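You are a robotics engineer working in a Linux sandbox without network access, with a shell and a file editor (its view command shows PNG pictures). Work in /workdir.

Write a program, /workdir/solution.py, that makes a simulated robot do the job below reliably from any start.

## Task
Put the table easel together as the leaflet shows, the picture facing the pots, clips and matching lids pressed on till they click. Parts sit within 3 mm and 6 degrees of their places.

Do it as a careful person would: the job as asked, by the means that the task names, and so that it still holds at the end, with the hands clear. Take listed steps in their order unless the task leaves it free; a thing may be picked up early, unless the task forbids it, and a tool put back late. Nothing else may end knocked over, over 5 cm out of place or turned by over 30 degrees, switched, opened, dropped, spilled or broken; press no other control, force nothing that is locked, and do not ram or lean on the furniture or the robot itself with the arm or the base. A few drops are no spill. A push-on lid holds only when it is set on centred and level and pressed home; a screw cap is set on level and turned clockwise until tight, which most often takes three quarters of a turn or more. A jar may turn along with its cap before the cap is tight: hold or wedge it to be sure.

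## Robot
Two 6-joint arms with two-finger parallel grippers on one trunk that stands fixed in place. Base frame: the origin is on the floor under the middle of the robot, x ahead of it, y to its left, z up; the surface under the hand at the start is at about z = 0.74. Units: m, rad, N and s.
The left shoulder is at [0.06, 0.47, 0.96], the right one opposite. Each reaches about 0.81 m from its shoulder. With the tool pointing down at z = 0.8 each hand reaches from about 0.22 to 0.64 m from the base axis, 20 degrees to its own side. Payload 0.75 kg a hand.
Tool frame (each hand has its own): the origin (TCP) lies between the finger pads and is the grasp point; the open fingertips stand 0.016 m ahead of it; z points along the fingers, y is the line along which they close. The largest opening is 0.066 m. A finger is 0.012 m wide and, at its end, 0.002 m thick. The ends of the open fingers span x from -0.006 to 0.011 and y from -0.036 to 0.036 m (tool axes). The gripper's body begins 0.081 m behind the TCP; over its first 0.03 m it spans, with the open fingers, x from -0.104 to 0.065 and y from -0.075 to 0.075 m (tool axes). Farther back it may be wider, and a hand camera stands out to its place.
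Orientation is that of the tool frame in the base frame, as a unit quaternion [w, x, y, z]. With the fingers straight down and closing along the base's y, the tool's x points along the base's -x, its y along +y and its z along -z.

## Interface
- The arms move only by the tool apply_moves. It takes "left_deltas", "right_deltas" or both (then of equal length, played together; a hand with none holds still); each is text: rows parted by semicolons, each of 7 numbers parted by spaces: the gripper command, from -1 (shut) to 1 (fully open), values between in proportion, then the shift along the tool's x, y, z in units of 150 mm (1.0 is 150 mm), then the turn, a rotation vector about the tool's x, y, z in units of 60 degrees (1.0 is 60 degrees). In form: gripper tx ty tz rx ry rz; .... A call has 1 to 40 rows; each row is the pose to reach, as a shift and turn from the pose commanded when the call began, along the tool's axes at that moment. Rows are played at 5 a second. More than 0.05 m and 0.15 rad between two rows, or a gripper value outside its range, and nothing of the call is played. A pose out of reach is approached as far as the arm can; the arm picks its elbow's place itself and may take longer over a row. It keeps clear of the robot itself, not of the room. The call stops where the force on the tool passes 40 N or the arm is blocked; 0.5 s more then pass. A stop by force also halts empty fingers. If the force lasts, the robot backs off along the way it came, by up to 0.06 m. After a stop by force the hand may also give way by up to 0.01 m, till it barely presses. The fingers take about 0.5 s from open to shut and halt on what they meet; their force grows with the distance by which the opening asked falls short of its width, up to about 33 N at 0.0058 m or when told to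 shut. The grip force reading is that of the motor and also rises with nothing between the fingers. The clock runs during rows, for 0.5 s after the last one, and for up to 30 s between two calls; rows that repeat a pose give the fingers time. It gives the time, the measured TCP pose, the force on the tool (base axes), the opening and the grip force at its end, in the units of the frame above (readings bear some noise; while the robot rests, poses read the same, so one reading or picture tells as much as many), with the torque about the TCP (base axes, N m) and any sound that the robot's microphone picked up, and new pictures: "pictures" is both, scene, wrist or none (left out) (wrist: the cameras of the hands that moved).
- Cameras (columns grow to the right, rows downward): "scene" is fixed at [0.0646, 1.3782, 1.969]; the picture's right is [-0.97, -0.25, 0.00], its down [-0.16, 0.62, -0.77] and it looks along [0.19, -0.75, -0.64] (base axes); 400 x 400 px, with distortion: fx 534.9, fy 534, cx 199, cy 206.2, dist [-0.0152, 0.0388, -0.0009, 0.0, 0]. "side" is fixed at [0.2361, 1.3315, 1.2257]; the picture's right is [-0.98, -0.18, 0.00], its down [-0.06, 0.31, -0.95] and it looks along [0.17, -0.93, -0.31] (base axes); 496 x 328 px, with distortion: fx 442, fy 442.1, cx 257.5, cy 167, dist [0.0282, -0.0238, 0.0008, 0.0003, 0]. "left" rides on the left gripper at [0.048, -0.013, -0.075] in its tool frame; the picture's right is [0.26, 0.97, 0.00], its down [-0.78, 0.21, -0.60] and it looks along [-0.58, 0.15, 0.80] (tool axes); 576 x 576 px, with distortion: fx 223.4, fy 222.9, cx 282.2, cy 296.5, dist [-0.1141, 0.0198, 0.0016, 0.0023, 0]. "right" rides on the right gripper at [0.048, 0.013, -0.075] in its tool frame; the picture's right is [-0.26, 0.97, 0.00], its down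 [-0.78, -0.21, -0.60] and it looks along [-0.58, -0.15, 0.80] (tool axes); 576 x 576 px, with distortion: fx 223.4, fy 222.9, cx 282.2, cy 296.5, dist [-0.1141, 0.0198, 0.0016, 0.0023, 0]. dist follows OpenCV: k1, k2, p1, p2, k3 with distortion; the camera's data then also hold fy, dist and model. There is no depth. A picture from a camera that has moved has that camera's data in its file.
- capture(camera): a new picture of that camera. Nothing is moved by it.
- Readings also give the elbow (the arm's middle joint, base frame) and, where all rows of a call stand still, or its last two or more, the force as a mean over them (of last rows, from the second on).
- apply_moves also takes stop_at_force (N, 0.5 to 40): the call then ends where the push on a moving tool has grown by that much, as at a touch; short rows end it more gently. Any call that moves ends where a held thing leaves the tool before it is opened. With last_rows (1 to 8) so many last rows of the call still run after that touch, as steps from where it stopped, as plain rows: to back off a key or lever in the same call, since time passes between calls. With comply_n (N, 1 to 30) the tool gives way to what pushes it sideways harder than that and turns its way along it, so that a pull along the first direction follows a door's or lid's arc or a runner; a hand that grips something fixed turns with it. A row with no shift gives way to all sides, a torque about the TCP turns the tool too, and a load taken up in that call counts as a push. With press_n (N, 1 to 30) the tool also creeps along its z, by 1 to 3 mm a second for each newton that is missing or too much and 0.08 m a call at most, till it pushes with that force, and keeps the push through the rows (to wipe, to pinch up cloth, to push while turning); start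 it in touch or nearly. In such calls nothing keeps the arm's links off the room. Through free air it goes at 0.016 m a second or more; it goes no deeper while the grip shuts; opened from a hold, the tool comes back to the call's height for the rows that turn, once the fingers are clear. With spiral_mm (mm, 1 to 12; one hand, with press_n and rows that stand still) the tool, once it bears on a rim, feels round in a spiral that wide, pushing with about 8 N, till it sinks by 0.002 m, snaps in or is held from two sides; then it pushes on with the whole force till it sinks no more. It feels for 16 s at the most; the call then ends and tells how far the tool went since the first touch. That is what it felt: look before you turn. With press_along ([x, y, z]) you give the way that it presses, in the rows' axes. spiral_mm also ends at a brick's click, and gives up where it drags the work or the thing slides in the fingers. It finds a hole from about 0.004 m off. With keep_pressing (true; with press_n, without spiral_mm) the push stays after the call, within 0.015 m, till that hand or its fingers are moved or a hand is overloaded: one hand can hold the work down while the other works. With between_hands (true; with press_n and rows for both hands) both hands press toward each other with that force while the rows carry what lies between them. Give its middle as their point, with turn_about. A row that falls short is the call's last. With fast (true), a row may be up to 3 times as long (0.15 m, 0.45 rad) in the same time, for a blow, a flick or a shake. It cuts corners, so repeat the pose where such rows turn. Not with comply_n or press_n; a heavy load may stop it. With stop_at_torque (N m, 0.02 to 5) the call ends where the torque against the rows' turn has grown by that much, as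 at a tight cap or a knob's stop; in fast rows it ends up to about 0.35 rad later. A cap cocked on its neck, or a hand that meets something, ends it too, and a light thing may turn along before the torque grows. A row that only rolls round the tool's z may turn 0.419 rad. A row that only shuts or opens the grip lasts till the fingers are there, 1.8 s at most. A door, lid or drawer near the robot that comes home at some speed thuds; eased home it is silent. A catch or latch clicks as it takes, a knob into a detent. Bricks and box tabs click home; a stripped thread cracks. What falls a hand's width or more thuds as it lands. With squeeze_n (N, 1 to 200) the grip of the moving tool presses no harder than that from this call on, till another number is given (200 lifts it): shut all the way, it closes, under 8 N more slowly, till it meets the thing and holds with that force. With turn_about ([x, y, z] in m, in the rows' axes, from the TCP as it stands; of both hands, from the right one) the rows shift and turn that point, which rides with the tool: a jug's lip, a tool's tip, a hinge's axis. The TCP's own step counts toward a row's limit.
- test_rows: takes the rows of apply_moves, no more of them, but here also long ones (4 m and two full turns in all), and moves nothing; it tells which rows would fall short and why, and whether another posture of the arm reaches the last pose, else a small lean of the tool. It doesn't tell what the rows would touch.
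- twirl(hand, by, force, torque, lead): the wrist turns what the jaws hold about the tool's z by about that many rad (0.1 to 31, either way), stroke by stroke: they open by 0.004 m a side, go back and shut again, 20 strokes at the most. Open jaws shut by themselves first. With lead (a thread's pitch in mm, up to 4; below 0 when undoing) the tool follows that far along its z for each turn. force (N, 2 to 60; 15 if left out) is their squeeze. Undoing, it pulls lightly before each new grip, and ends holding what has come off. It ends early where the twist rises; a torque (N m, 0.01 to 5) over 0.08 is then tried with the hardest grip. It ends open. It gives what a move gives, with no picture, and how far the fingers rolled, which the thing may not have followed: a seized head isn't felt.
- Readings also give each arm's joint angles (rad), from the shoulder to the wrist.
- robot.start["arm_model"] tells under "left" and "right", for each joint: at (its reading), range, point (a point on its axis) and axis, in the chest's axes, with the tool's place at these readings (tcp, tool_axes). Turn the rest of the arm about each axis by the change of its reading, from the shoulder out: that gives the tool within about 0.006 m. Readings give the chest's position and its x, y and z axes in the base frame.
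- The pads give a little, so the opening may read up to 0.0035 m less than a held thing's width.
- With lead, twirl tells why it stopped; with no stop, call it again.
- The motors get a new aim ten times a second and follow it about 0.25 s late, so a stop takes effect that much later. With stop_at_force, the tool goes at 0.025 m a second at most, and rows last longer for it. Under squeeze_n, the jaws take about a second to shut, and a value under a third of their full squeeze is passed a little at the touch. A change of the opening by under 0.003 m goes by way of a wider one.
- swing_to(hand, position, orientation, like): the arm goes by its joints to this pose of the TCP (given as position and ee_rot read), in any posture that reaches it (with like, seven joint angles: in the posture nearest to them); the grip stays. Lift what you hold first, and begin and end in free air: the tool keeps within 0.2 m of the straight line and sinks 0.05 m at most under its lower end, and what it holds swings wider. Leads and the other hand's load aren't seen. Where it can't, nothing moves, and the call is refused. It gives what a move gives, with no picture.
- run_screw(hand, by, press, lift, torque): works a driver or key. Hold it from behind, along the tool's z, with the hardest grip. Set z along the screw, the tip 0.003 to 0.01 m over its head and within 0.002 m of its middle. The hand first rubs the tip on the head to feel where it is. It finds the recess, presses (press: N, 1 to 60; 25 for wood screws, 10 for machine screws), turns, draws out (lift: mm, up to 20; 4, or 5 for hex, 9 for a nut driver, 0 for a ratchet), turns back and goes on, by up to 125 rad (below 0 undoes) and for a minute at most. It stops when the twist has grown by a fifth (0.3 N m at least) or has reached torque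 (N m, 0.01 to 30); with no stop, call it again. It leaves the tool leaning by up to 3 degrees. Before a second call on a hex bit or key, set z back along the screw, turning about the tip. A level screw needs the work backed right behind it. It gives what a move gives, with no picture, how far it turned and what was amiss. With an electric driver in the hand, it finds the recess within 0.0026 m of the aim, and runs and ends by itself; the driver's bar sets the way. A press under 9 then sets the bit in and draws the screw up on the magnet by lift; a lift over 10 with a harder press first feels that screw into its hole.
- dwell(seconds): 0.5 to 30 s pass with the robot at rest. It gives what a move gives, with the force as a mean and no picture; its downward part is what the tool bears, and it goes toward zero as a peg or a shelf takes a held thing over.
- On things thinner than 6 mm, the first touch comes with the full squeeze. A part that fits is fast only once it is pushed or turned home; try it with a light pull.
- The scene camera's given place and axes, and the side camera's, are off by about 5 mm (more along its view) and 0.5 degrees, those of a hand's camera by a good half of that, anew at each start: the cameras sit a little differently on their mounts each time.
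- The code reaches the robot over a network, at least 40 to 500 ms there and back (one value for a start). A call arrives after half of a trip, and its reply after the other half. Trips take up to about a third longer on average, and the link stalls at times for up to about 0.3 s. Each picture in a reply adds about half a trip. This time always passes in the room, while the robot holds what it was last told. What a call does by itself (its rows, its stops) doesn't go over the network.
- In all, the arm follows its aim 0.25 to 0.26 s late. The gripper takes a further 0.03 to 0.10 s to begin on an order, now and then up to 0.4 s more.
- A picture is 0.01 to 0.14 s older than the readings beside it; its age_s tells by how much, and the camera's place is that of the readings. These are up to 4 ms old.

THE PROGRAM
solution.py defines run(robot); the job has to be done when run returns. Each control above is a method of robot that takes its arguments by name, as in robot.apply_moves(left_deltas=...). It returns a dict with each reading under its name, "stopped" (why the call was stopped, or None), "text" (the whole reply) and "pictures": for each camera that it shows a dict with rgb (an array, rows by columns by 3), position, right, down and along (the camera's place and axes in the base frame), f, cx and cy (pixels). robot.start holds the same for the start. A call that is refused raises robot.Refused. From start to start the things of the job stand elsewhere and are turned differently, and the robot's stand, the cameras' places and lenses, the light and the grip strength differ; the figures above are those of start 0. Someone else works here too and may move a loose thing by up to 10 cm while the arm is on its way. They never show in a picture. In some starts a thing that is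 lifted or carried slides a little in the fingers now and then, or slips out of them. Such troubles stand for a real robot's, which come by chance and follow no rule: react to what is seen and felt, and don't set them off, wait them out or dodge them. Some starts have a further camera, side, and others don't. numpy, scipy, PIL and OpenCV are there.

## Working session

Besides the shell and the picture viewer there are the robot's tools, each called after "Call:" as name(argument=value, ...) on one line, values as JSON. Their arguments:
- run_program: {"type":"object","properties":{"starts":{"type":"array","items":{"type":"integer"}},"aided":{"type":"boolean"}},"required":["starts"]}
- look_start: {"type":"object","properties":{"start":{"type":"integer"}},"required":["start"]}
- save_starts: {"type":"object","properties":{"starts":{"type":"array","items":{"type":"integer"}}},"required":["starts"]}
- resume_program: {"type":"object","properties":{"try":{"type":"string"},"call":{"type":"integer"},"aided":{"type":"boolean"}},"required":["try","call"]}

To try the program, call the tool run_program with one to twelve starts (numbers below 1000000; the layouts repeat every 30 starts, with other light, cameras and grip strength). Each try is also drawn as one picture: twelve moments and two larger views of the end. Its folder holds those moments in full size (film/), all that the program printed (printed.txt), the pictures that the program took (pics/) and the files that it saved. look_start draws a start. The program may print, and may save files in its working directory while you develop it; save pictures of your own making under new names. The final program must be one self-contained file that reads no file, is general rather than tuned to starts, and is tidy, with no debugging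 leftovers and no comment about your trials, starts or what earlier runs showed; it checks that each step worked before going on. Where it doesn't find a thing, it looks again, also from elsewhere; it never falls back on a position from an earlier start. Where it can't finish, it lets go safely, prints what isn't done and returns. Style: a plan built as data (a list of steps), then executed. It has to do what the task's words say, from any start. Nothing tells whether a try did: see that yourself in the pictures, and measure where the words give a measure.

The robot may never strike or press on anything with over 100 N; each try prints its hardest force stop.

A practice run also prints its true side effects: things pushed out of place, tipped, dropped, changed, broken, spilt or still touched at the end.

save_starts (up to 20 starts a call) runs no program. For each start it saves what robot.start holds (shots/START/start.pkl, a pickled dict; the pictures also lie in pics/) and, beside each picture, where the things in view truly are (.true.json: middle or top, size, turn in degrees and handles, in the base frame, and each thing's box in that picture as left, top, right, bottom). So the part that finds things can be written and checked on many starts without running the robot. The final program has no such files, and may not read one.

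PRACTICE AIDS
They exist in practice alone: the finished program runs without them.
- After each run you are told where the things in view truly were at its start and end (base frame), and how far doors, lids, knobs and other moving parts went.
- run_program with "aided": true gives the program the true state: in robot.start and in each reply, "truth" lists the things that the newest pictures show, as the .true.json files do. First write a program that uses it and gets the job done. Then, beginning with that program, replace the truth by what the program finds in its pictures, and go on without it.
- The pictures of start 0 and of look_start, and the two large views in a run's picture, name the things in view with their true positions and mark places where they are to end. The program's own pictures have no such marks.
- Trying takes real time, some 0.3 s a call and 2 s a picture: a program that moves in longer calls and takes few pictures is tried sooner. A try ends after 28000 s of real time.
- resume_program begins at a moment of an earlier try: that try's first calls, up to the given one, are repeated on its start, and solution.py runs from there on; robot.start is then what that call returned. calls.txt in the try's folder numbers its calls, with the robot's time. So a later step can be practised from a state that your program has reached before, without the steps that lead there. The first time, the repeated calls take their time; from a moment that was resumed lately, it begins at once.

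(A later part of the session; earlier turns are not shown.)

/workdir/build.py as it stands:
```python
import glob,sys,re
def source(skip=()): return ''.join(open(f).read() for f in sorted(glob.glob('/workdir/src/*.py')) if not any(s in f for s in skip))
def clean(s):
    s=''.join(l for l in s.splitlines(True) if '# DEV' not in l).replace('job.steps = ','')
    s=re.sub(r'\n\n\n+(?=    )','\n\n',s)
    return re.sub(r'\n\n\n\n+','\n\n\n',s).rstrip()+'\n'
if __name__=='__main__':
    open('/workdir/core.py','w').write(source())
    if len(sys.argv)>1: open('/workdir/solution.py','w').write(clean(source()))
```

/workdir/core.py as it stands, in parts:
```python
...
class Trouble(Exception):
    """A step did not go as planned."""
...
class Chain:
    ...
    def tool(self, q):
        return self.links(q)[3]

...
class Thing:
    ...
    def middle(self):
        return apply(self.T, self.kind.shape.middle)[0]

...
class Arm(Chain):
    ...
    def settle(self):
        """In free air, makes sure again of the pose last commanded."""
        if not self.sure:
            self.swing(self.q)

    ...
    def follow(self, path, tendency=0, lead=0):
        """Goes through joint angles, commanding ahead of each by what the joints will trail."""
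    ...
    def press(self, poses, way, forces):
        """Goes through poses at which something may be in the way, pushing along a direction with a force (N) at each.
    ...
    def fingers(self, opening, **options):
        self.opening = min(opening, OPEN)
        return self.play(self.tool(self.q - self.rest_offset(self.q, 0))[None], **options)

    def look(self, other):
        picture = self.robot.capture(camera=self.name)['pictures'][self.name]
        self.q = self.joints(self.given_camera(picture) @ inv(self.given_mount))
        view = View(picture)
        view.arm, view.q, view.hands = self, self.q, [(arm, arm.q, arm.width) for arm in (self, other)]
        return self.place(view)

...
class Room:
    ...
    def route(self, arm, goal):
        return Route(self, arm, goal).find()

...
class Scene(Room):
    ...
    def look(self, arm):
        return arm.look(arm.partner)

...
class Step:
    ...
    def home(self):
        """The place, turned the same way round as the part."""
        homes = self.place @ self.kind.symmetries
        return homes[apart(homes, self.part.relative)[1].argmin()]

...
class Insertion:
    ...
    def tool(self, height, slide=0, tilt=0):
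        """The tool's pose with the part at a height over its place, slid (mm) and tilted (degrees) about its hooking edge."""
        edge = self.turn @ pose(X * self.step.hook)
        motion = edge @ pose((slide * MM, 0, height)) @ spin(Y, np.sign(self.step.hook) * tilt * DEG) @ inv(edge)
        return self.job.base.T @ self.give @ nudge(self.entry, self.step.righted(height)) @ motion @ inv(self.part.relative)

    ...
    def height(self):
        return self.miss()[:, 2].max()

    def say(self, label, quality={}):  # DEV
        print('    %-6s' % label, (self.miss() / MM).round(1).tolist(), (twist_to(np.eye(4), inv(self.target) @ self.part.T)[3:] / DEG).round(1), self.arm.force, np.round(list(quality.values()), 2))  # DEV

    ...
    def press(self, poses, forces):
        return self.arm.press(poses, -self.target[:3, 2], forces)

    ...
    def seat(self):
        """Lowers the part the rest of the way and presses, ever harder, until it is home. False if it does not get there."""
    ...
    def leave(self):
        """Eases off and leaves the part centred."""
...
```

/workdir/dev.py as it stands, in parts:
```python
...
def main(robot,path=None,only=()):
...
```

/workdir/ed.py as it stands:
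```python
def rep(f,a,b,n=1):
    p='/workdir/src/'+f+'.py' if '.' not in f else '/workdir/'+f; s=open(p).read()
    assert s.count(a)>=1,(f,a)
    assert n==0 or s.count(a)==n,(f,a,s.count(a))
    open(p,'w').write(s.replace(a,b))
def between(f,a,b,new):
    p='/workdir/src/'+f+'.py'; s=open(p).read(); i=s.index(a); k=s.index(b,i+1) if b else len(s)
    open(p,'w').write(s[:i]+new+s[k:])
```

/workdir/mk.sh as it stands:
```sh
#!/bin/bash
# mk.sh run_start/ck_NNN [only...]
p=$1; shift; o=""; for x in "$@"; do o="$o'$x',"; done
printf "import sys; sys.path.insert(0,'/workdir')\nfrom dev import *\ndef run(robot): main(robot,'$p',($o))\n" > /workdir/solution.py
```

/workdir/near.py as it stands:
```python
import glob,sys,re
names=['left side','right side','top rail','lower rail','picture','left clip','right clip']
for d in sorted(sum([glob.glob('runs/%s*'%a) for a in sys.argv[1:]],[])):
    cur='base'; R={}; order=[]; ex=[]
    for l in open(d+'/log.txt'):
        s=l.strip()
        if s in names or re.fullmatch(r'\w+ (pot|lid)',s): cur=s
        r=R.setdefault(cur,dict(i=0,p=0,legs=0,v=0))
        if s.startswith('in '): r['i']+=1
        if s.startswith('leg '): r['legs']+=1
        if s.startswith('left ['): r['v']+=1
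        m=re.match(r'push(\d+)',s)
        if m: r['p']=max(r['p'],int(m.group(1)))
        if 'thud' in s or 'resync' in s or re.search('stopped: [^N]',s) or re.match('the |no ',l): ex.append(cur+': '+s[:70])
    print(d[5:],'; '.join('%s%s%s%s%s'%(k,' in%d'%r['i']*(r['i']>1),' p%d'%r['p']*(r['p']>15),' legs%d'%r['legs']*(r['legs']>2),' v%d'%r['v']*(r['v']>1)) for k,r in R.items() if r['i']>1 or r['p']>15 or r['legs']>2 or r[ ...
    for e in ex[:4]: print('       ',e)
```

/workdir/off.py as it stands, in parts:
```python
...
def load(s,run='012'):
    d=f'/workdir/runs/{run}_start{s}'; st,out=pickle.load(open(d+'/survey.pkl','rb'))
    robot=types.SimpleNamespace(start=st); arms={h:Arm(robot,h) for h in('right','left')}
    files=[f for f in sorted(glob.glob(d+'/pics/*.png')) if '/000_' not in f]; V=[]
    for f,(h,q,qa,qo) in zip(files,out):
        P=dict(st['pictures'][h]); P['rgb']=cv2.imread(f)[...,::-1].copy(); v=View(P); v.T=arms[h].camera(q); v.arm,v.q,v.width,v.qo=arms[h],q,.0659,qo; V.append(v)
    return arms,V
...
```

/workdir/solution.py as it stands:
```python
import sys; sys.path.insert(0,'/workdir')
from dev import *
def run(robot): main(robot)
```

```bash
cd /workdir && python3 near.py 052 2>&1 | grep -v start54 | cut -c1-220 | head -50; sed -n 1,60p runs/052_start50/log.txt | cut -c1-160
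```

```text
052_start41 
052_start42 right side in2; yellow pot in2
        brown lid: the brown lid is not in its place
052_start43 
052_start47 brown pot in2
052_start50 left side in5 legs3
        left side: the left side does not go in
052_start52 top rail in2
052_start53 brown pot in4
        red pot: the red pot is not in its place
        lower rail: the lower rail does not go in
        lower rail: the lower rail does not go in
        lower rail: the lower rail does not go in
        lower rail: the lower rail does not go in
052_start55 brown pot in2
        yellow lid: the yellow lid is not in its place
052_start56 
052_start66 left clip p20
052_start76 
        base: resync [-2.71159100e-04 -2.38453398e-02 -4.75275564e-03  9.99201449e-0
        left clip: the clip is not in its place
  base [0.57 0.13] 178 -> [0.41 0.11] -22 ['yellow lid']
  leg yellow lid [0.4  0.17 0.74] left [0. 0. 8.] lean 0 variant 21 [0.44 0.54 0.74] True None
  #36 confirm yellow lid True [  2.4  -1.0  -2.0 | -0.8  -1.9  -0.0]
  #38 confirm yellow lid True [ -0.4   0.4   1.2 |  0.5   0.6   0.0]
  width 0.0432
  #49 confirm yellow lid True [  0.2   0.9   0.1 |  0.5  -0.9   0.2]
  slide left True 27 of 35
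  #52 confirm base True [ -0.1  -1.1   0.1 |  0.1  -0.0  -0.1]
  #54 confirm base True [ -0.1  -0.1   0.1 | -0.0   0.1   0.0]
  width 0.0333
  base [0.5  0.13] -54 -> [0.44 0.11] -24 []
  slide left True 7 of 7
  #62 confirm base True [ -0.8   0.5  -0.3 | -0.0   0.1   0.0]
  #64 confirm base True [  0.1  -0.1   0.4 |  0.0   0.0  -0.0]
  width 0.0333
  base [0.44 0.11] -25 -> [0.44 0.11] -25 []
left side
  leg side [ 0.58 -0.19  0.76] right [  0.  14. 120.] lean 50 variant 0 [0.37 0.17 0.75] True None
  #72 confirm side True [ -1.9  -0.8   0.4 |  0.1   1.6  -0.2]
  #74 confirm side True [  0.6   0.2  -0.3 |  0.0  -0.0   0.0]
  width 0.0083
    look   [[-3.4, 8.2, 24.1], [-3.4, 8.2, 25.3]] [ 1.3 -0.1 -0. ] [-11.4 -25.6  -1.6] [0.89 0.81]
    line   [[-5.3, -2.5, 21.6], [-5.4, -2.5, 21.1]] [-0.6  5.   0.1] [14.6 28.9 -4.5] []
    close  [[-5.4, 1.0, 22.7], [-5.3, 1.0, 23.0]] [ 0.3  5.  -0.1] [ 8.2 17.2  1.2] []
    close  [[-5.7, -1.2, 16.5], [-5.7, -1.2, 16.1]] [-0.4  5.1  0. ] [-14.2 -23.9   0.6] []
    in     [[0.6, 4.6, 13.8], [0.6, 4.6, 14.7]] [ 1.   0.1 -0. ] [ 5.7 10.4 12.6] []
    look   [[-0.7, 1.2, 14.5], [-1.1, 1.2, 14.0]] [-0.6  1.1  0.4] [ 5.7 10.4 12.6] [0.91 0.76]
    look   [[-0.4, 2.1, 24.2], [-0.8, 2.1, 23.5]] [-0.8  0.7  0.4] [-1.4 -0.6 -9.4] [0.89 0.77]
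    line   [[4.3, 0.3, 22.9], [4.2, 0.3, 22.5]] [-0.4 -4.9  0.1] [12.4 31.2 -4.5] []
    close  [[4.6, 0.4, 22.0], [4.4, 0.4, 21.9]] [-0.1 -5.   0.2] [11.5 28.3 -2.4] []
    close  [[5.3, -0.5, 18.4], [5.5, -0.5, 18.3]] [-0.1 -5.  -0.2] [ 1.7  1.8 -4.6] []
    in     [[1.9, 4.9, 14.0], [1.9, 4.9, 15.0]] [ 1.1 -0.2  0.1] [ 1.5  4.7 12.4] []
    look   [[4.8, 2.2, 14.8], [5.1, 2.2, 14.2]] [-0.7 -1.2 -0.3] [ 1.5  4.7 12.4] [0.91 0.77]
    look   [[3.9, 2.1, 23.8], [4.3, 2.1, 22.9]] [-0.9 -1.  -0.3] [ 0.4 -1.1 -9.6] [0.9  0.78]
    line   [[-4.9, -0.2, 21.3], [-4.8, -0.2, 21.0]] [-0.4  5.1 -0.1] [14.  29.6 -4.6] []
    close  [[-3.7, 1.3, 21.1], [-3.5, 1.3, 21.2]] [ 0.1  4.9 -0.1] [13.3 24.3 -2.5] []
    close  [[-4.5, 0.8, 18.5], [-4.3, 0.8, 18.6]] [ 0.2  4.9 -0.3] [14.5 25.1 -4.1] []
    in     [[-0.1, 6.0, 14.1], [-0.0, 5.9, 15.2]] [ 1.3  0.4 -0.1] [ 6.   9.8 12.7] []
    look   [[-1.2, 1.1, 15.2], [-1.7, 1.1, 14.1]] [-1.2  1.4  0.5] [ 6.   9.8 12.7] [0.9  0.76]
    look   [[-2.0, 4.0, 25.8], [-2.6, 3.9, 24.9]] [-0.9  1.3  0.6] [-2.5 -2.7 -8.1] [0.9 0.8]
    line   [[4.9, 0.0, 23.8], [4.8, 0.0, 23.6]] [-0.2 -4.9  0.2] [11.  29.3 -6. ] []
    close  [[5.7, 0.2, 22.9], [5.7, 0.2, 23.0]] [ 0.1 -5.   0. ] [ 8.8 19.5 -3.1] []
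    close  [[3.5, 1.2, 20.8], [3.7, 1.2, 21.2]] [ 0.4 -5.2 -0.2] [1.4 2.3 4.3] []
    in     [[0.3, 5.1, 13.5], [0.1, 5.1, 14.7]] [ 1.3 -0.3  0.2] [-2.8 -2.8 11.5] []
    look   [[3.1, 1.0, 14.8], [3.5, 1.0, 13.9]] [-1.  -1.4 -0.4] [-2.8 -2.8 11.5] [0.91 0.79]
the left side does not go in
left side
  leg side [0.37 0.17 0.77] right [  0.  14. 120.] lean 50 variant 0 [ 0.42 -0.12  0.96] False (7, np.int64(0))
  #125 confirm side True [ -0.8  -0.9   1.2 | -0.2  -0.7   0.8]
  #127 confirm side True [ -0.2   0.3   0.2 |  0.0  -0.0  -0.1]
  width 0.0083
  leg side [ 0.42 -0.12  0.96] left [ 0. 14. 50.] lean 60 variant 0 [0.37 0.17 0.75] True None
    look   [[-1.0, 1.0, 30.2], [-0.7, 1.0, 30.6]] [ 0.4  0.1 -0.3] [ 11.   -4.7 -10.8] [0.9  0.86]
    line   [[-3.1, 0.7, 26.9], [-3.2, 0.7, 27.0]] [0.2 4.6 0.1] [-12.5   4.7   4.5] []
    close  [[-2.9, 0.2, 22.2], [-3.0, 0.2, 22.2]] [-0.1  5.   0.1] [0.5 0.8 3.7] []
    close  [[-3.8, 0.2, 17.0], [-3.9, 0.2, 17.1]] [0.  5.  0.2] [2.8 0.  4. ] []
    in     [[1.7, 1.6, 5.1], [1.4, 1.6, 5.6]] [ 0.5 -0.4  0.3] [11.3 -4.5 -7.7] []
    look   [[-0.3, 0.4, 4.9], [-0.3, 0.4, 4.0]] [-1.1 -0.1  0. ] [11.3 -4.5 -7.7] [0.89 0.85]
    down   [[1.3, 0.5, 1.0], [1.5, 0.5, 1.1]] [ 0.1 -0.4 -0.2] [-6.6  3.1  7.9] []
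    push5  [[1.7, 0.6, 1.0], [1.7, 0.6, 1.1]] [ 0.1 -0.4  0. ] [-4.6  3.6 11. ] []
```

```bash
cd /workdir && python3 - <<'E'
from ed import *
between('k_insert','    def seat(self):','    def leave(self):','''    def seat(self):
        """Lowers the part the rest of the way and presses, ever harder, until it is home. False if it does not get there.

        A part that is well in is left to sink the rest by its own weight, since pulling it out might lift what bears it."""
        arm, step = self.arm, self.step
        for last in (step.clicks, True):
            heights = np.linspace(self.height(), 0, int(max(self.height(), 0) / 0.003) + 2)
            self.press([self.tool(height) for height in heights], np.linspace(0, 2, len(heights)))
            self.say('down')  # DEV
            for force in range(5, step.force + 1, 5):
                if arm.clicks if step.clicks else self.height() < 0.001:
                    break
                self.press([self.tool(0)] * 3, [force - 2, force, force])
                self.say('push%d' % force)  # DEV
            if last or self.height() < 0.0035:
                return arm.clicks if step.clicks else self.height() < 0.45 * step.depth
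            self.look()

''')
E
python3 build.py && ./mk.sh 052_start54/ck_133 && cat solution.py; grep -h -A3 "^    in " runs/05[12]_*/log.txt | grep -c down; python3 - <<'E'
import glob,re
for f in sorted(glob.glob('/workdir/runs/05[12]_*/log.txt')):
    L=open(f).read(); 
    if 'lower rail\n' not in L: continue
    s=L.split('lower rail\n')[1].split('picture\n')[0].split('\n')
    d=[l for l in s if l.startswith('    down')][:1]; e=[l for l in s if l.startswith('    left')][:1]
    print(f[14:25],*[x[10:75] for x in d],*[x[x.rfind('[',0,x.rfind('[')):][:32] for x in e])
E
```

```text
import sys; sys.path.insert(0,'/workdir')
from dev import *
def run(robot): main(robot,'052_start54/ck_133',())
306
051_start33  [[-0.2, -0.8, -2.4], [-0.2, 0.1, -3.1]] [3.  0.2 0.3] [  7.9 -14 [ 0.9  0.8 -0.   0.4  0.1 -0.1] 
051_start34  [[-1.4, 0.2, -1.9], [-1.4, 0.3, -1.4]] [-2.8 -0.2  0. ] [-2.9  1 [ 0.3  0.6 -0.3  0.4 -0.1 -0. ] 
051_start35  [[0.2, 0.7, -1.1], [0.2, 0.4, -1.7]] [ 2.9  0.2 -0.1] [ 3.  -3.9 [ 0.1  0.7 -0.1  0.4 -0.1 -0. ] 
051_start37  [[1.1, -0.0, -0.4], [1.1, 0.5, -0.2]] [ 2.8 -0.1  0.2] [-8.2  7. [ 0.9  1.1 -0.1  0.2  0.1  0. ] 
051_start39  [[0.1, -0.4, -0.6], [0.1, -0.1, -0.9]] [2.6 0.1 0.1] [-1.4  0.1  [-0.6  0.1  0.2 -0.2 -0.  -0. ] 
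051_start46  [[-0.6, -0.2, -1.4], [-0.6, -0.3, -1.1]] [-2.8 -0.1 -0. ] [-0.5  [ 1.   0.3  0.2  0.5  0.  -0. ] 
051_start48  [[-0.7, -0.4, -1.1], [-0.7, -1.3, -1.6]] [-3.1  0.2 -0.3] [-8.3  [ 0.2  1.4  0.1  1.  -0.1 -0. ] 
051_start51  [[0.7, -1.0, -1.4], [0.7, -0.4, -1.2]] [ 2.6 -0.   0.2] [-7.7  7 [ 0.8  0.5  0.2  0.7  0.1 -0. ] 
051_start60  [[0.1, -0.2, -1.4], [0.1, 0.3, -1.6]] [-2.7  0.1  0.2] [-6.5  6. [ 0.6  0.2 -0.2  0.2  0.   0. ] 
051_start70  [[-1.7, -0.2, -0.7], [-1.7, 0.4, -1.5]] [-2.8  0.3  0.2] [-1.2   [ 0.4  0.5  0.1  0.4 -0.   0.1] 
052_start41  [[-0.3, 0.5, -1.0], [-0.3, 0.6, -1.8]] [2.7 0.2 0. ] [-0.6 -0.9  [ 0.6 -0.3 -0.3  0.1 -0.1 -0. ] 
052_start42  [[0.0, -1.6, -1.3], [0.0, -1.6, -0.2]] [-2.8 -0.3  0. ] [ 2.5 -6 [-0.1  0.5  0.3 -0.6 -0.  -0. ] 
052_start43  [[0.5, 0.1, -1.4], [0.5, 0.3, -1.1]] [-2.6 -0.1  0.1] [-1.4  0.4 [ 0.6 -0.   0.3 -0.1 -0.1  0.1] 
052_start47  [[1.8, 0.1, -1.7], [1.8, 0.1, -1.0]] [ 2.8 -0.2  0. ] [-4.6  9.3 [ 0.7  0.3 -0.4  0.1 -0.1 -0.1] 
052_start50  [[-2.1, 0.3, -1.1], [-2.1, 0.2, -2.6]] [-2.7  0.5 -0. ] [-8.1  7 [-0.3  0.5 -0.2  0.2 -0.1 -0.1] 
052_start52  [[-0.8, -0.5, -1.7], [-0.8, -1.1, -1.4]] [-2.6 -0.1 -0.2] [ 2.2  [ 0.8  0.4 -0.4  0.2 -0.   0. ] 
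052_start53  [[-1.4, -0.2, -0.7], [-1.4, -0.0, -1.4]] [-2.6  0.2  0.1] [-1.4  [ 0.2  0.7  0.2  0.3 -0.   0.1] 
052_start54  [[-1.3, 0.4, 5.2], [-1.3, 1.6, 4.7]] [2.7 0.1 0.4] [-15.4  22.1 
052_start55  [[-1.5, -0.5, -0.4], [-1.5, -0.8, -2.5]] [-3.   0.7 -0.1] [  8.8 [-1.   0.6 -0.1  0.3 -0.1  0.1] 
052_start56  [[0.6, -0.7, -1.4], [0.6, -0.9, -1.2]] [-3.1 -0.  -0.1] [-9.1 -9 [-0.6  0.7  0.2  0.8  0.  -0.2] 
052_start66  [[-1.7, -1.1, -0.5], [-1.7, -1.4, -2.1]] [-2.9  0.5 -0.1] [-5.5  [-0.   0.4 -0.1  0.3 -0.2 -0. ] 
052_start76  [[0.1, 0.8, -0.7], [0.1, 0.4, -1.1]] [ 2.7  0.1 -0.1] [-11.9  17 [ 0.1  0.2  0.1  0.3 -0.1  0.1] 
```

Call:
resume_program(try="runs/052_start54", call=133)

```text
start 54: the program ran to its end; ended at 626 s after 278 calls; force stops 0; side effects: none; picture: runs/053_start54/film.png
truly, at the start (base frame, m): easel base middle [0.467, -0.054, 0.75], turned -169.0 degrees; green easel side middle [0.444, -0.306, 0.833], turned -88.0 degrees; green easel side middle [0.446, -0.376, 0.833], turned -88.0 degrees; orange cross rail middle [0.319, 0.221, 0.757], turned 91.0 degrees; orange cross rail middle [0.355, 0.28, 0.757], turned -84.0 degrees; picture board middle [0.524, 0.21, 0.828], turned -89.0 degrees; yellow paint pot middle [0.7, -0.295, 0.762], turned -102.0 degrees; red paint pot middle [0.329, -0.416, 0.762], turned -88.0 degrees; brown paint pot middle [0.578, -0.34, 0.762], turned 169.0 degrees; black picture clip middle [0.367, 0.133, 0.755], turned 79.0 degrees; black picture clip middle [0.26, 0.204, 0.755], turned -132.0 degrees; yellow pot lid middle [0.274, -0.223, 0.746], turned -149.0 degrees; red pot lid middle [0.269, -0.131, 0.746], turned 40.0 degrees; brown pot lid middle [0.283, -0.31, 0.746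], turned 153.0 degrees; slotted block middle [0.456, -0.341, 0.755], turned -88.0 degrees; slotted rest middle [0.473, 0.209, 0.753], turned -89.0 degrees
truly, at the end (base frame, m): easel base middle [0.409, -0.083, 0.75], turned -91.0 degrees; green easel side middle [0.439, 0.007, 0.823], turned -90.0 degrees; green easel side middle [0.437, -0.173, 0.823], turned -90.0 degrees; orange cross rail middle [0.468, -0.084, 0.895], turned -91.0 degrees; orange cross rail middle [0.395, -0.083, 0.779], turned 89.0 degrees; picture board middle [0.428, -0.083, 0.856], turned -91.0 degrees; yellow paint pot middle [0.343, -0.006, 0.768], turned -79.0 degrees; red paint pot middle [0.342, -0.081, 0.768], turned -14.0 degrees; brown paint pot middle [0.341, -0.156, 0.768], turned -79.0 degrees; black picture clip middle [0.445, -0.143, 0.922], turned 90.0 degrees; black picture clip middle [0.446, -0.023, 0.922], turned -91.0 degrees; yellow pot lid middle [0.343, -0.006, 0.789], turned -163.0 degrees; red pot lid middle [0.342, -0.081, 0.789], turned 98.0 degrees; brown pot lid middle [0.341, -0.156, 0.789], turned -148.0 degrees; slotted block middle [0.456, -0.341, 0.755], turned -88.0 degrees; slotted rest middle [0.473, 0.209, 0.753], turned -89.0 degrees
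END not done: [] cpu 42
```

```bash
cd /workdir; sed -n 1,16p runs/053_start54/log.txt | cut -c1-170; python3 near.py 053; cat near.py
```

```text
lower rail
  leg rail [ 0.39 -0.07  0.8 ] left [ 0.  0. 20.] lean 20 variant 0 [ 0.39 -0.08  0.76] True None
    look   [[1.3, -0.8, 37.2], [1.3, -1.2, 37.6]] [ 0.4 -0.1 -0.1] [ 14.7 -23.6  -5.6] [0.9  0.87 0.89 0.91]
    line   [[0.9, -1.2, 34.9], [0.9, -0.1, 35.2]] [-0.1 -0.1  0.3] [  9.2 -11.3   2.5] []
    close  [[0.9, -0.5, 28.3], [0.9, 0.6, 29.1]] [ 0.1 -0.3  0.4] [-13.7  21.1   2.2] []
    close  [[0.2, 0.2, 23.6], [0.2, -0.1, 23.4]] [ 0.9  0.1 -0.1] [-15.1  22.4   0.4] []
    in     [[-0.4, 1.5, 12.2], [-0.4, -0.1, 11.9]] [ 2.8  0.1 -0.5] [-1.4  1.   4.5] []
    look   [[-1.0, 2.0, 11.8], [-1.0, 0.6, 11.3]] [ 2.6  0.1 -0.5] [-1.4  1.   4.5] [0.88 0.82 0.87 0.93]
    down   [[-0.2, -0.6, 4.6], [-0.2, -0.4, 3.4]] [2.9 0.4 0.1] [-11.1  18.3   4.1] []
    look   [[-0.1, 0.9, 2.3], [-0.2, 0.9, -0.8]] [ 2.9  1.  -0. ] [-11.1  18.3   4.1] [0.87 0.81 0.88 0.88]
    down   [[0.3, 0.1, -0.0], [0.3, 0.2, -0.7]] [2.9 0.2 0. ] [-4.4  4.9  5.8] []
    ease   [[0.2, 0.3, 0.0], [0.2, 0.1, -0.3]] [ 2.9  0.1 -0.1] [-16.5  23.9   2.6] []
    left [-0.6 -0.  -0.3 -0.   0.1  0.5] [ 0.3  0.1  0.1 -0.2 -0.2  0.4] [ 0.2  0.2  0.2  0.2 -0.1  0.1] [np.float64(0.92)]
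picture
  leg picture [0.52 0.21 0.75] left [  0.   0. 132.] lean 50 variant 0 [ 0.4  -0.08  0.78] True None
  #157 confirm picture True [ -0.2  -0.9  -0.2 | -0.3  -0.2   0.2]
053_start54 red pot in2; brown pot in2
import glob,sys,re
names=['left side','right side','top rail','lower rail','picture','left clip','right clip']
for d in sorted(sum([glob.glob('runs/%s*'%a) for a in sys.argv[1:]],[])):
    cur='base'; R={}; order=[]; ex=[]
    for l in open(d+'/log.txt'):
        s=l.strip()
        if s in names or re.fullmatch(r'\w+ (pot|lid)',s): cur=s
        r=R.setdefault(cur,dict(i=0,p=0,legs=0,v=0))
        if s.startswith('in '): r['i']+=1
        if s.startswith('leg '): r['legs']+=1
        if s.startswith('left ['): r['v']+=1
        m=re.match(r'push(\d+)',s)
        if m: r['p']=max(r['p'],int(m.group(1)))
        if 'thud' in s or 'resync' in s or re.search('stopped: [^N]',s) or re.match('the |no ',l): ex.append(cur+': '+s[:70])
    print(d[5:],'; '.join('%s%s%s%s%s'%(k,' in%d'%r['i']*(r['i']>1),' p%d'%r['p']*(r['p']>15),' legs%d'%r['legs']*(r['legs']>2),' v%d'%r['v']*(r['v']>1)) for k,r in R.items() if r['i']>1 or r['p']>15 or r['legs']>2 or r['v']>1))
    for e in ex[:4]: print('       ',e)
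```

```bash
cd /workdir && grep -l "slipped\|left the tool\|leaves the tool\|held thing" runs/*/log.txt runs/*/printed.txt 2>/dev/null | head -20; for f in $(grep -l "slipped" runs/*/log.txt); do echo == $f; grep -B6 -A3 "slipped" $f | cut -c1-170 | head -24; done | head -120
```

```text
runs/031_start10/log.txt
runs/031_start2/log.txt
runs/031_start23/log.txt
runs/044_start14/log.txt
runs/031_start10/printed.txt
runs/031_start2/printed.txt
runs/031_start23/printed.txt
runs/032_start10/printed.txt
runs/044_start14/printed.txt
== runs/031_start10/log.txt
    ease   [[-0.0, 0.9, 0.2], [-0.0, 1.3, 0.0]] [0.1 0.  0.1] [-12.4  14.3   0.6] []
    left [ 0.2  0.5 -0.3  0.  -0.4 -0.2] [ 0.5  0.8  0.2  0.2 -0.3 -0.3] [-0.4  0.1  0.3  0.2 -0.2 -0.1] [np.float64(0.96)]
lower rail
  leg rail [0.61 0.54 0.74] left [ 0.  0. 20.] lean 10 variant 1 [0.44 0.06 0.76] True None
  #147 confirm rail True [ -0.9   1.7  -0.6 |  0.6   0.5  -0.2]
  #149 confirm rail True [ -0.3   0.4  -0.1 | -0.3  -0.2   0.0]
the rail has slipped out
   #153 apply_moves stopped: stopped in row 1 (left hand): the held thing left the tool; the commanded pose is now the measured one []
lower rail
  leg rail [0.61 0.54 0.74] left [ 0.  0. 20.] lean 10 variant 1 [0.44 0.06 0.76] True None
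== runs/031_start2/log.txt
top rail
  leg rail [0.54 0.16 0.74] left [ 0.  3. 17.] lean 90 variant 0 [0.45 0.03 0.88] True None
  #162 confirm rail True [ -0.5   0.1   0.4 |  0.2  -0.0  -0.0]
  #164 confirm rail True [ -0.2  -0.2  -0.1 |  0.0   0.1   0.0]
   #169 apply_moves stopped: stopped in row 8 (left hand): the held thing left the tool; the commanded pose is now the measured one []
the left arm was held up: stopped in row 8 (left hand): the held thing left the tool; the commanded pose is now the measured one
the rail has slipped out
  #179 confirm clip True [  0.4   1.2   0.7 | -0.2  -0.1  -0.3]
top rail
  leg rail [0.52 0.18 0.75] left [ 0.  3. 17.] lean 90 variant 0 [0.45 0.03 0.88] True None
== runs/031_start23/log.txt
top rail
  leg rail [0.25 0.46 0.74] left [ 0.  0. 20.] lean 10 variant 1 [0.41 0.12 0.88] True None
  #106 confirm rail True [  0.9   1.2   1.8 |  0.0  -1.0   0.0]
  #108 confirm rail True [  0.7  -0.3  -0.1 | -0.5  -1.8   0.0]
   #113 apply_moves stopped: stopped in row 7 (left hand): the held thing left the tool; the commanded pose is now the measured one []
the left arm was held up: stopped in row 7 (left hand): the held thing left the tool; the commanded pose is now the measured one
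the rail has slipped out
top rail
  leg rail [0.61 0.3  0.74] left [ 0.  0. 20.] lean 30 variant 1 [0.41 0.12 0.88] True None
  #125 confirm rail True [  3.3  -0.6  -0.3 | -0.1  -4.7  -0.0]
== runs/044_start14/log.txt
  leg rail [0.43 0.39 0.74] left [ 0.  0. 20.] lean 20 variant 1 [0.48 0.04 0.88] True None
  #153 confirm rail True [  3.9   2.2   0.4 | -2.7  -0.2   0.2]
  #155 confirm rail True [  0.0   0.1  -0.6 |  0.1  -0.0   0.1]
  width 0.0078
   #159 apply_moves stopped: stopped in row 13 (left hand): the held thing left the tool; the commanded pose is now the measured one ['heard: thud, thud, thud']
the left arm was held up: stopped in row 13 (left hand): the held thing left the tool; the commanded pose is now the measured one
the rail has slipped out
  #170 confirm clip True [  0.3   1.5  -0.7 |  0.6  -0.2  -0.1]
top rail
  leg rail [0.51 0.25 0.76] left [40.  0. 20.] lean 60 variant 0 [0.48 0.04 0.88] True None
```

```bash
cd /workdir && cat >> dev.py <<'E'

class Dropper(Dev):
    """lets go of the first thing of some kinds in mid-carry"""
    todo=()
    def travel(s,arm,goal,nodes=None,short=0):
        hit=[w for w in s.todo if arm.load and short and w in arm.load.kind.name]
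        if not hit: return super().travel(arm,goal,nodes,short)
        s.todo=[w for w in s.todo if w not in hit]
        arm.trim,arm.drift=np.eye(4),np.zeros(6); arm.settle()
        nodes=s.route(arm,goal) if nodes is None else nodes
        path=np.vstack([np.vstack([arm.between(a,b),b]) for a,b in zip(nodes,nodes[1:])])[:-1]
        rng=np.random.default_rng(int(abs(arm.q.sum())*1e6))
        arm.follow(path[:1+int(len(path)*rng.uniform(.05,.6))])
        print('no DROP',arm.load.kind.name,arm.load.middle.round(2))
        arm.fingers(arm.width+.012); arm.fingers(0)
        raise Trouble('the %s arm was held up'%arm.name)
def drops(robot,todo):
    global Dev
    Dropper.todo=todo; Dev=Dropper; main(robot)
E
cat > solution.py <<'E'
import sys; sys.path.insert(0,'/workdir')
from dev import *
def run(robot): drops(robot,['clip','lid'])
E
```

```text
(no output)
```

Call:
run_program(starts=[1,3,5,7,8,9])

```text
start 1: the program ran to its end; ended at 1631 s after 671 calls; force stops 0; side effects: ea clip1 on the floor; picture: runs/054_start1/film.png
truly, at the start (base frame, m): easel base middle [0.511, 0.129, 0.75], turned -7.0 degrees; green easel side middle [0.676, -0.102, 0.833], turned -83.0 degrees; green easel side middle [0.685, -0.172, 0.833], turned -83.0 degrees; orange cross rail middle [0.52, 0.433, 0.771], turned -90.0 degrees; orange cross rail middle [0.468, 0.433, 0.771], turned -90.0 degrees; picture board middle [0.572, 0.433, 0.828], turned -90.0 degrees; yellow paint pot middle [0.426, -0.071, 0.762], turned 140.0 degrees; red paint pot middle [0.538, -0.035, 0.762], turned -142.0 degrees; brown paint pot middle [0.389, -0.205, 0.762], turned -90.0 degrees; black picture clip middle [0.652, 0.279, 0.755], turned 6.0 degrees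; black picture clip middle [0.34, 0.345, 0.755], turned -109.0 degrees; yellow pot lid middle [0.355, -0.033, 0.746], turned 86.0 degrees; red pot lid middle [0.456, -0.211, 0.746], turned 125.0 degrees; brown pot lid middle [0.496, -0.326, 0.746], turned -82.0 degrees; slotted rest middle [0.52, 0.433, 0.753], turned -90.0 degrees; slotted block middle [0.692, -0.136, 0.755], turned -83.0 degrees
truly, at the end (base frame, m): easel base middle [0.473, 0.072, 0.75], turned -35.0 degrees; green easel side middle [0.563, 0.044, 0.823], turned -35.0 degrees; green easel side middle [0.416, 0.148, 0.823], turned -35.0 degrees; orange cross rail middle [0.465, 0.061, 0.779], turned 145.0 degrees; orange cross rail middle [0.507, 0.12, 0.895], turned 145.0 degrees; picture board middle [0.483, 0.088, 0.856], turned -35.0 degrees; yellow paint pot middle [0.426, -0.071, 0.762], turned 140.0 degrees; red paint pot middle [0.549, -0.13, 0.762], turned -155.0 degrees; brown paint pot middle [0.405, -0.3, 0.762], turned -88.0 degrees; black picture clip middle [0.444, 0.137, 0.922], turned -35.0 degrees; black picture clip middle [-0.283, 1.441, 0.009], turned -10.0 degrees; yellow pot lid middle [0.355, -0.033, 0.746], turned 86.0 degrees; red pot lid middle [0.456, -0.211, 0.746], turned 125.0 degrees; brown pot lid middle [0.496, -0.326, 0.746], turned -82.0 degrees; slotted rest middle [0.519, 0.433, 0.753], turned -90.0 degrees
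no DROP clip [0.45 0.23 0.99]
the left arm was held up
the clip has slipped out
the clip is nowhere to be seen
END not done: ['right clip', 'yellow pot', 'red pot', 'brown pot', 'yellow lid', 'red lid', 'brown lid'] cpu 318

start 3: the program ran to its end; ended at 1758 s after 781 calls; force stops 0; side effects: none; picture: runs/054_start3/film.png
truly, at the start (base frame, m): easel base middle [0.548, -0.072, 0.75], turned 169.0 degrees; green easel side middle [0.443, -0.395, 0.833], turned -80.0 degrees; green easel side middle [0.456, -0.464, 0.833], turned -80.0 degrees; orange cross rail middle [0.334, 0.307, 0.757], turned 78.0 degrees; orange cross rail middle [0.432, 0.231, 0.771], turned -112.0 degrees; picture board middle [0.529, 0.193, 0.828], turned -112.0 degrees; yellow paint pot middle [0.308, -0.35, 0.762], turned 30.0 degrees; red paint pot middle [0.526, -0.268, 0.762], turned -172.0 degrees; brown paint pot middle [0.389, -0.289, 0.762], turned -54.0 degrees; black picture clip middle [0.321, 0.053, 0.755], turned 118.0 degrees; black picture clip middle [0.346, 0.123, 0.755], turned 115.0 degrees; yellow pot lid middle [0.6, -0.305, 0.746], turned 49.0 degrees; red pot lid middle [0.342, -0.215, 0.746], turned 88.0 degrees; brown pot lid middle [0.357, -0.131, 0.746], turned 70.0 degrees; slotted block middle [0.46, -0.427, 0.755], turned -80.0 degrees; slotted rest middle [0.481, 0.212, 0.753], turned -112.0 degrees
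truly, at the end (base frame, m): easel base middle [0.391, -0.115, 0.75], turned -82.0 degrees; green easel side middle [0.407, -0.022, 0.823], turned -81.0 degrees; green easel side middle [0.433, -0.2, 0.823], turned -81.0 degrees; orange cross rail middle [0.378, -0.118, 0.779], turned -82.0 degrees; orange cross rail middle [0.45, -0.106, 0.895], turned -82.0 degrees; picture board middle [0.407, -0.114, 0.855], turned -82.0 degrees; yellow paint pot middle [0.314, -0.05, 0.768], turned 158.0 degrees; red paint pot middle [0.324, -0.125, 0.768], turned -71.0 degrees; brown paint pot middle [0.336, -0.199, 0.768], turned 103.0 degrees; black picture clip middle [0.419, -0.052, 0.92], turned 99.0 degrees; black picture clip middle [0.437, -0.17, 0.92], turned -81.0 degrees; yellow pot lid middle [0.314, -0.05, 0.789], turned 87.0 degrees; red pot lid middle [0.483, -0.228, 0.766], turned -9.0 degrees; brown pot lid middle [0.325, -0.445, 0.746], turned 43.0 degrees; slotted block middle [0.46, -0.427, 0.755], turned -80.0 degrees; slotted rest middle [0.482, 0.212, 0.753], turned -112.0 degrees
no DROP red lid [ 0.39 -0.17  0.86]
the right arm was held up
the red lid has slipped out
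no DROP clip [0.29 0.1  0.79]
the left arm was held up
the clip has slipped out
the red lid is nowhere to be seen
no hand can bring the red lid there
no hand can slide the base
no hand can bring the red lid there
no hand can slide the base
no hand can bring the red lid there
the red lid is nowhere to be seen
END not done: ['red lid', 'brown lid'] cpu 266

start 5: the program ran to its end; ended at 1491 s after 646 calls; force stops 0; side effects: none; picture: runs/054_start5/film.png
truly, at the start (base frame, m): easel base middle [0.37, 0.073, 0.75], turned -102.0 degrees; green easel side middle [0.442, -0.203, 0.833], turned -89.0 degrees; green easel side middle [0.444, -0.273, 0.833], turned -89.0 degrees; orange cross rail middle [0.354, 0.383, 0.757], turned 97.0 degrees; orange cross rail middle [0.613, 0.156, 0.757], turned 88.0 degrees; picture board middle [0.511, 0.368, 0.828], turned -75.0 degrees; yellow paint pot middle [0.552, 0.057, 0.762], turned -102.0 degrees; red paint pot middle [0.31, -0.13, 0.762], turned -25.0 degrees; brown paint pot middle [0.244, -0.147, 0.762], turned -77.0 degrees; black picture clip middle [0.294, 0.276, 0.755], turned -42.0 degrees; black picture clip middle [0.259, 0.409, 0.755], turned 54.0 degrees; yellow pot lid middle [0.363, -0.358, 0.746], turned 120.0 degrees; red pot lid middle [0.394, -0.471, 0.746], turned -138.0 degrees; brown pot lid middle [0.275, -0.23, 0.746], turned -124.0 degrees; slotted rest middle [0.461, 0.354, 0.753], turned -75.0 degrees; slotted block middle [0.454, -0.237, 0.755], turned -89.0 degrees
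truly, at the end (base frame, m): easel base middle [0.37, 0.05, 0.75], turned -54.0 degrees; green easel side middle [0.34, 0.139, 0.823], turned -53.0 degrees; green easel side middle [0.447, -0.006, 0.823], turned -53.0 degrees; orange cross rail middle [0.417, 0.085, 0.895], turned 127.0 degrees; orange cross rail middle [0.36, 0.041, 0.779], turned 127.0 degrees; picture board middle [0.383, 0.06, 0.856], turned -54.0 degrees; yellow paint pot middle [0.552, 0.057, 0.762], turned -102.0 degrees; red paint pot middle [0.31, -0.13, 0.762], turned -25.0 degrees; brown paint pot middle [0.244, -0.147, 0.762], turned -77.0 degrees; black picture clip middle [0.363, 0.12, 0.921], turned -53.0 degrees; black picture clip middle [0.195, 0.068, 0.055], turned -138.0 degrees; yellow pot lid middle [0.363, -0.358, 0.746], turned 120.0 degrees; red pot lid middle [0.394, -0.471, 0.746], turned -138.0 degrees; brown pot lid middle [0.275, -0.23, 0.746], turned -124.0 degrees; slotted rest middle [0.46, 0.354, 0.753], turned -75.0 degrees; slotted block middle [0.453, -0.239, 0.755], turned -89.0 degrees
no DROP clip [0.37 0.25 0.92]
the left arm was held up
the clip has slipped out
the clip is nowhere to be seen
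END not done: ['right clip', 'yellow pot', 'red pot', 'brown pot', 'yellow lid', 'red lid', 'brown lid'] cpu 294

start 7: the program ran to its end; ended at 1308 s after 598 calls; force stops 0; side effects: none; picture: runs/054_start7/film.png
truly, at the start (base frame, m): easel base middle [0.569, -0.004, 0.75], turned 179.0 degrees; green easel side middle [0.497, -0.254, 0.833], turned -86.0 degrees; green easel side middle [0.502, -0.324, 0.833], turned -86.0 degrees; orange cross rail middle [0.38, 0.323, 0.757], turned 122.0 degrees; orange cross rail middle [0.717, 0.314, 0.757], turned 82.0 degrees; picture board middle [0.637, 0.256, 0.828], turned -111.0 degrees; yellow paint pot middle [0.387, -0.185, 0.762], turned -105.0 degrees; red paint pot middle [0.358, -0.057, 0.762], turned 43.0 degrees; brown paint pot middle [0.302, -0.366, 0.762], turned 86.0 degrees; black picture clip middle [0.299, 0.029, 0.755], turned -127.0 degrees; black picture clip middle [0.359, 0.136, 0.755], turned 38.0 degrees; yellow pot lid middle [0.607, -0.474, 0.746], turned 48.0 degrees; red pot lid middle [0.537, -0.448, 0.746], turned 86.0 degrees; brown pot lid middle [0.5, -0.524, 0.746], turned -4.0 degrees; slotted block middle [0.511, -0.288, 0.755], turned -86.0 degrees; slotted rest middle [0.588, 0.275, 0.753], turned -111.0 degrees
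truly, at the end (base frame, m): easel base middle [0.503, -0.027, 0.75], turned -92.0 degrees; green easel side middle [0.536, 0.062, 0.823], turned -92.0 degrees; green easel side middle [0.528, -0.118, 0.823], turned -92.0 degrees; orange cross rail middle [0.562, -0.029, 0.895], turned 88.0 degrees; orange cross rail middle [0.49, -0.027, 0.779], turned 88.0 degrees; picture board middle [0.521, -0.028, 0.856], turned -92.0 degrees; yellow paint pot middle [0.387, -0.185, 0.762], turned -105.0 degrees; red paint pot middle [0.358, -0.057, 0.762], turned 43.0 degrees; brown paint pot middle [0.302, -0.366, 0.762], turned 86.0 degrees; black picture clip middle [0.149, -0.083, 0.061], turned -131.0 degrees; black picture clip middle [0.542, 0.031, 0.922], turned -92.0 degrees; yellow pot lid middle [0.607, -0.474, 0.746], turned 48.0 degrees; red pot lid middle [0.537, -0.448, 0.746], turned 86.0 degrees; brown pot lid middle [0.5, -0.524, 0.746], turned -4.0 degrees; slotted block middle [0.51, -0.288, 0.755], turned -86.0 degrees
no DROP clip [0.32 0.02 0.82]
the left arm was held up
the clip has slipped out
the clip is nowhere to be seen
no hand can bring the clip there
the clip is nowhere to be seen
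END not done: ['right clip', 'yellow pot', 'red pot', 'brown pot', 'yellow lid', 'red lid', 'brown lid'] cpu 279

start 8: the program ran to its end; ended at 780 s after 438 calls; force stops 0; side effects: none; picture: runs/054_start8/film.png
truly, at the start (base frame, m): easel base middle [0.503, -0.022, 0.75], turned -94.0 degrees; green easel side middle [0.527, -0.252, 0.833], turned -116.0 degrees; green easel side middle [0.496, -0.315, 0.833], turned -116.0 degrees; orange cross rail middle [0.34, 0.259, 0.757], turned -82.0 degrees; orange cross rail middle [0.428, 0.312, 0.771], turned -77.0 degrees; picture board middle [0.53, 0.336, 0.828], turned -77.0 degrees; yellow paint pot middle [0.362, -0.28, 0.762], turned 96.0 degrees; red paint pot middle [0.662, -0.154, 0.762], turned 62.0 degrees; brown paint pot middle [0.654, -0.291, 0.762], turned -90.0 degrees; black picture clip middle [0.321, 0.04, 0.755], turned -25.0 degrees; black picture clip middle [0.302, 0.104, 0.755], turned -137.0 degrees; yellow pot lid middle [0.333, -0.043, 0.746], turned -120.0 degrees; red pot lid middle [0.346, -0.124, 0.746], turned -173.0 degrees; brown pot lid middle [0.327, -0.377, 0.746], turned 101.0 degrees; slotted block middle [0.521, -0.289, 0.755], turned -116.0 degrees; slotted rest middle [0.479, 0.324, 0.753], turned -77.0 degrees
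truly, at the end (base frame, m): easel base middle [0.468, 0.033, 0.75], turned -37.0 degrees; green easel side middle [0.414, 0.11, 0.823], turned -37.0 degrees; green easel side middle [0.558, 0.002, 0.823], turned -37.0 degrees; orange cross rail middle [0.504, 0.08, 0.895], turned -37.0 degrees; orange cross rail middle [0.461, 0.022, 0.779], turned 143.0 degrees; picture board middle [0.48, 0.048, 0.856], turned -37.0 degrees; yellow paint pot middle [0.368, 0.023, 0.768], turned 155.0 degrees; red paint pot middle [0.427, -0.022, 0.768], turned 71.0 degrees; brown paint pot middle [0.487, -0.066, 0.768], turned -84.0 degrees; black picture clip middle [0.539, 0.025, 0.922], turned 142.0 degrees; black picture clip middle [0.443, 0.098, 0.922], turned -37.0 degrees; yellow pot lid middle [0.368, 0.023, 0.789], turned -44.0 degrees; red pot lid middle [0.427, -0.022, 0.789], turned 134.0 degrees; brown pot lid middle [0.487, -0.066, 0.789], turned 109.0 degrees; slotted rest middle [0.48, 0.324, 0.753], turned -77.0 degrees; slotted block middle [0.521, -0.289, 0.755], turned -116.0 degrees
no DROP clip [0.33 0.06 0.82]
the left arm was held up
the clip has slipped out
no DROP yellow lid [ 0.34 -0.03  0.81]
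the left arm was held up
the yellow lid has slipped out
END not done: [] cpu 108

start 9: the program ran to its end; ended at 657 s after 429 calls; force stops 0; side effects: none; picture: runs/054_start9/film.png
truly, at the start (base frame, m): easel base middle [0.49, 0.068, 0.75], turned -92.0 degrees; green easel side middle [0.495, -0.194, 0.833], turned -89.0 degrees; green easel side middle [0.496, -0.264, 0.833], turned -89.0 degrees; orange cross rail middle [0.58, 0.332, 0.757], turned 93.0 degrees; orange cross rail middle [0.342, 0.237, 0.757], turned -178.0 degrees; picture board middle [0.491, 0.356, 0.828], turned -91.0 degrees; yellow paint pot middle [0.342, -0.187, 0.762], turned 105.0 degrees; red paint pot middle [0.4, -0.114, 0.762], turned 42.0 degrees; brown paint pot middle [0.712, -0.231, 0.762], turned -128.0 degrees; black picture clip middle [0.302, 0.305, 0.755], turned -55.0 degrees; black picture clip middle [0.317, 0.076, 0.755], turned 92.0 degrees; yellow pot lid middle [0.262, -0.194, 0.746], turned 99.0 degrees; red pot lid middle [0.287, -0.028, 0.746], turned 168.0 degrees; brown pot lid middle [0.515, -0.365, 0.746], turned 29.0 degrees; slotted rest middle [0.439, 0.357, 0.753], turned -91.0 degrees; slotted block middle [0.507, -0.228, 0.755], turned -89.0 degrees
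truly, at the end (base frame, m): easel base middle [0.489, 0.027, 0.75], turned -23.0 degrees; green easel side middle [0.418, 0.089, 0.823], turned -23.0 degrees; green easel side middle [0.583, 0.019, 0.823], turned -23.0 degrees; orange cross rail middle [0.484, 0.015, 0.779], turned -23.0 degrees; orange cross rail middle [0.512, 0.082, 0.895], turned -23.0 degrees; picture board middle [0.497, 0.044, 0.856], turned -23.0 degrees; yellow paint pot middle [0.394, -0.006, 0.768], turned 169.0 degrees; red paint pot middle [0.463, -0.035, 0.768], turned 11.0 degrees; brown paint pot middle [0.532, -0.064, 0.768], turned -40.0 degrees; black picture clip middle [0.448, 0.084, 0.922], turned 157.0 degrees; black picture clip middle [0.559, 0.037, 0.922], turned 157.0 degrees; yellow pot lid middle [0.394, -0.006, 0.789], turned -171.0 degrees; red pot lid middle [0.463, -0.035, 0.789], turned 100.0 degrees; brown pot lid middle [0.532, -0.064, 0.789], turned 35.0 degrees; slotted rest middle [0.439, 0.357, 0.753], turned -91.0 degrees; slotted block middle [0.507, -0.227, 0.755], turned -89.0 degrees
no DROP clip [0.36 0.27 0.82]
the left arm was held up
the clip has slipped out
no DROP yellow lid [ 0.32 -0.13  0.81]
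the right arm was held up
the yellow lid has slipped out
END not done: [] cpu 98
```

```bash
cd /workdir && cat > solution.py <<'E'
import sys; sys.path.insert(0,'/workdir')
from dev import *
def run(robot): drops(robot,['side','pot'])
E
```

```text
(no output)
```

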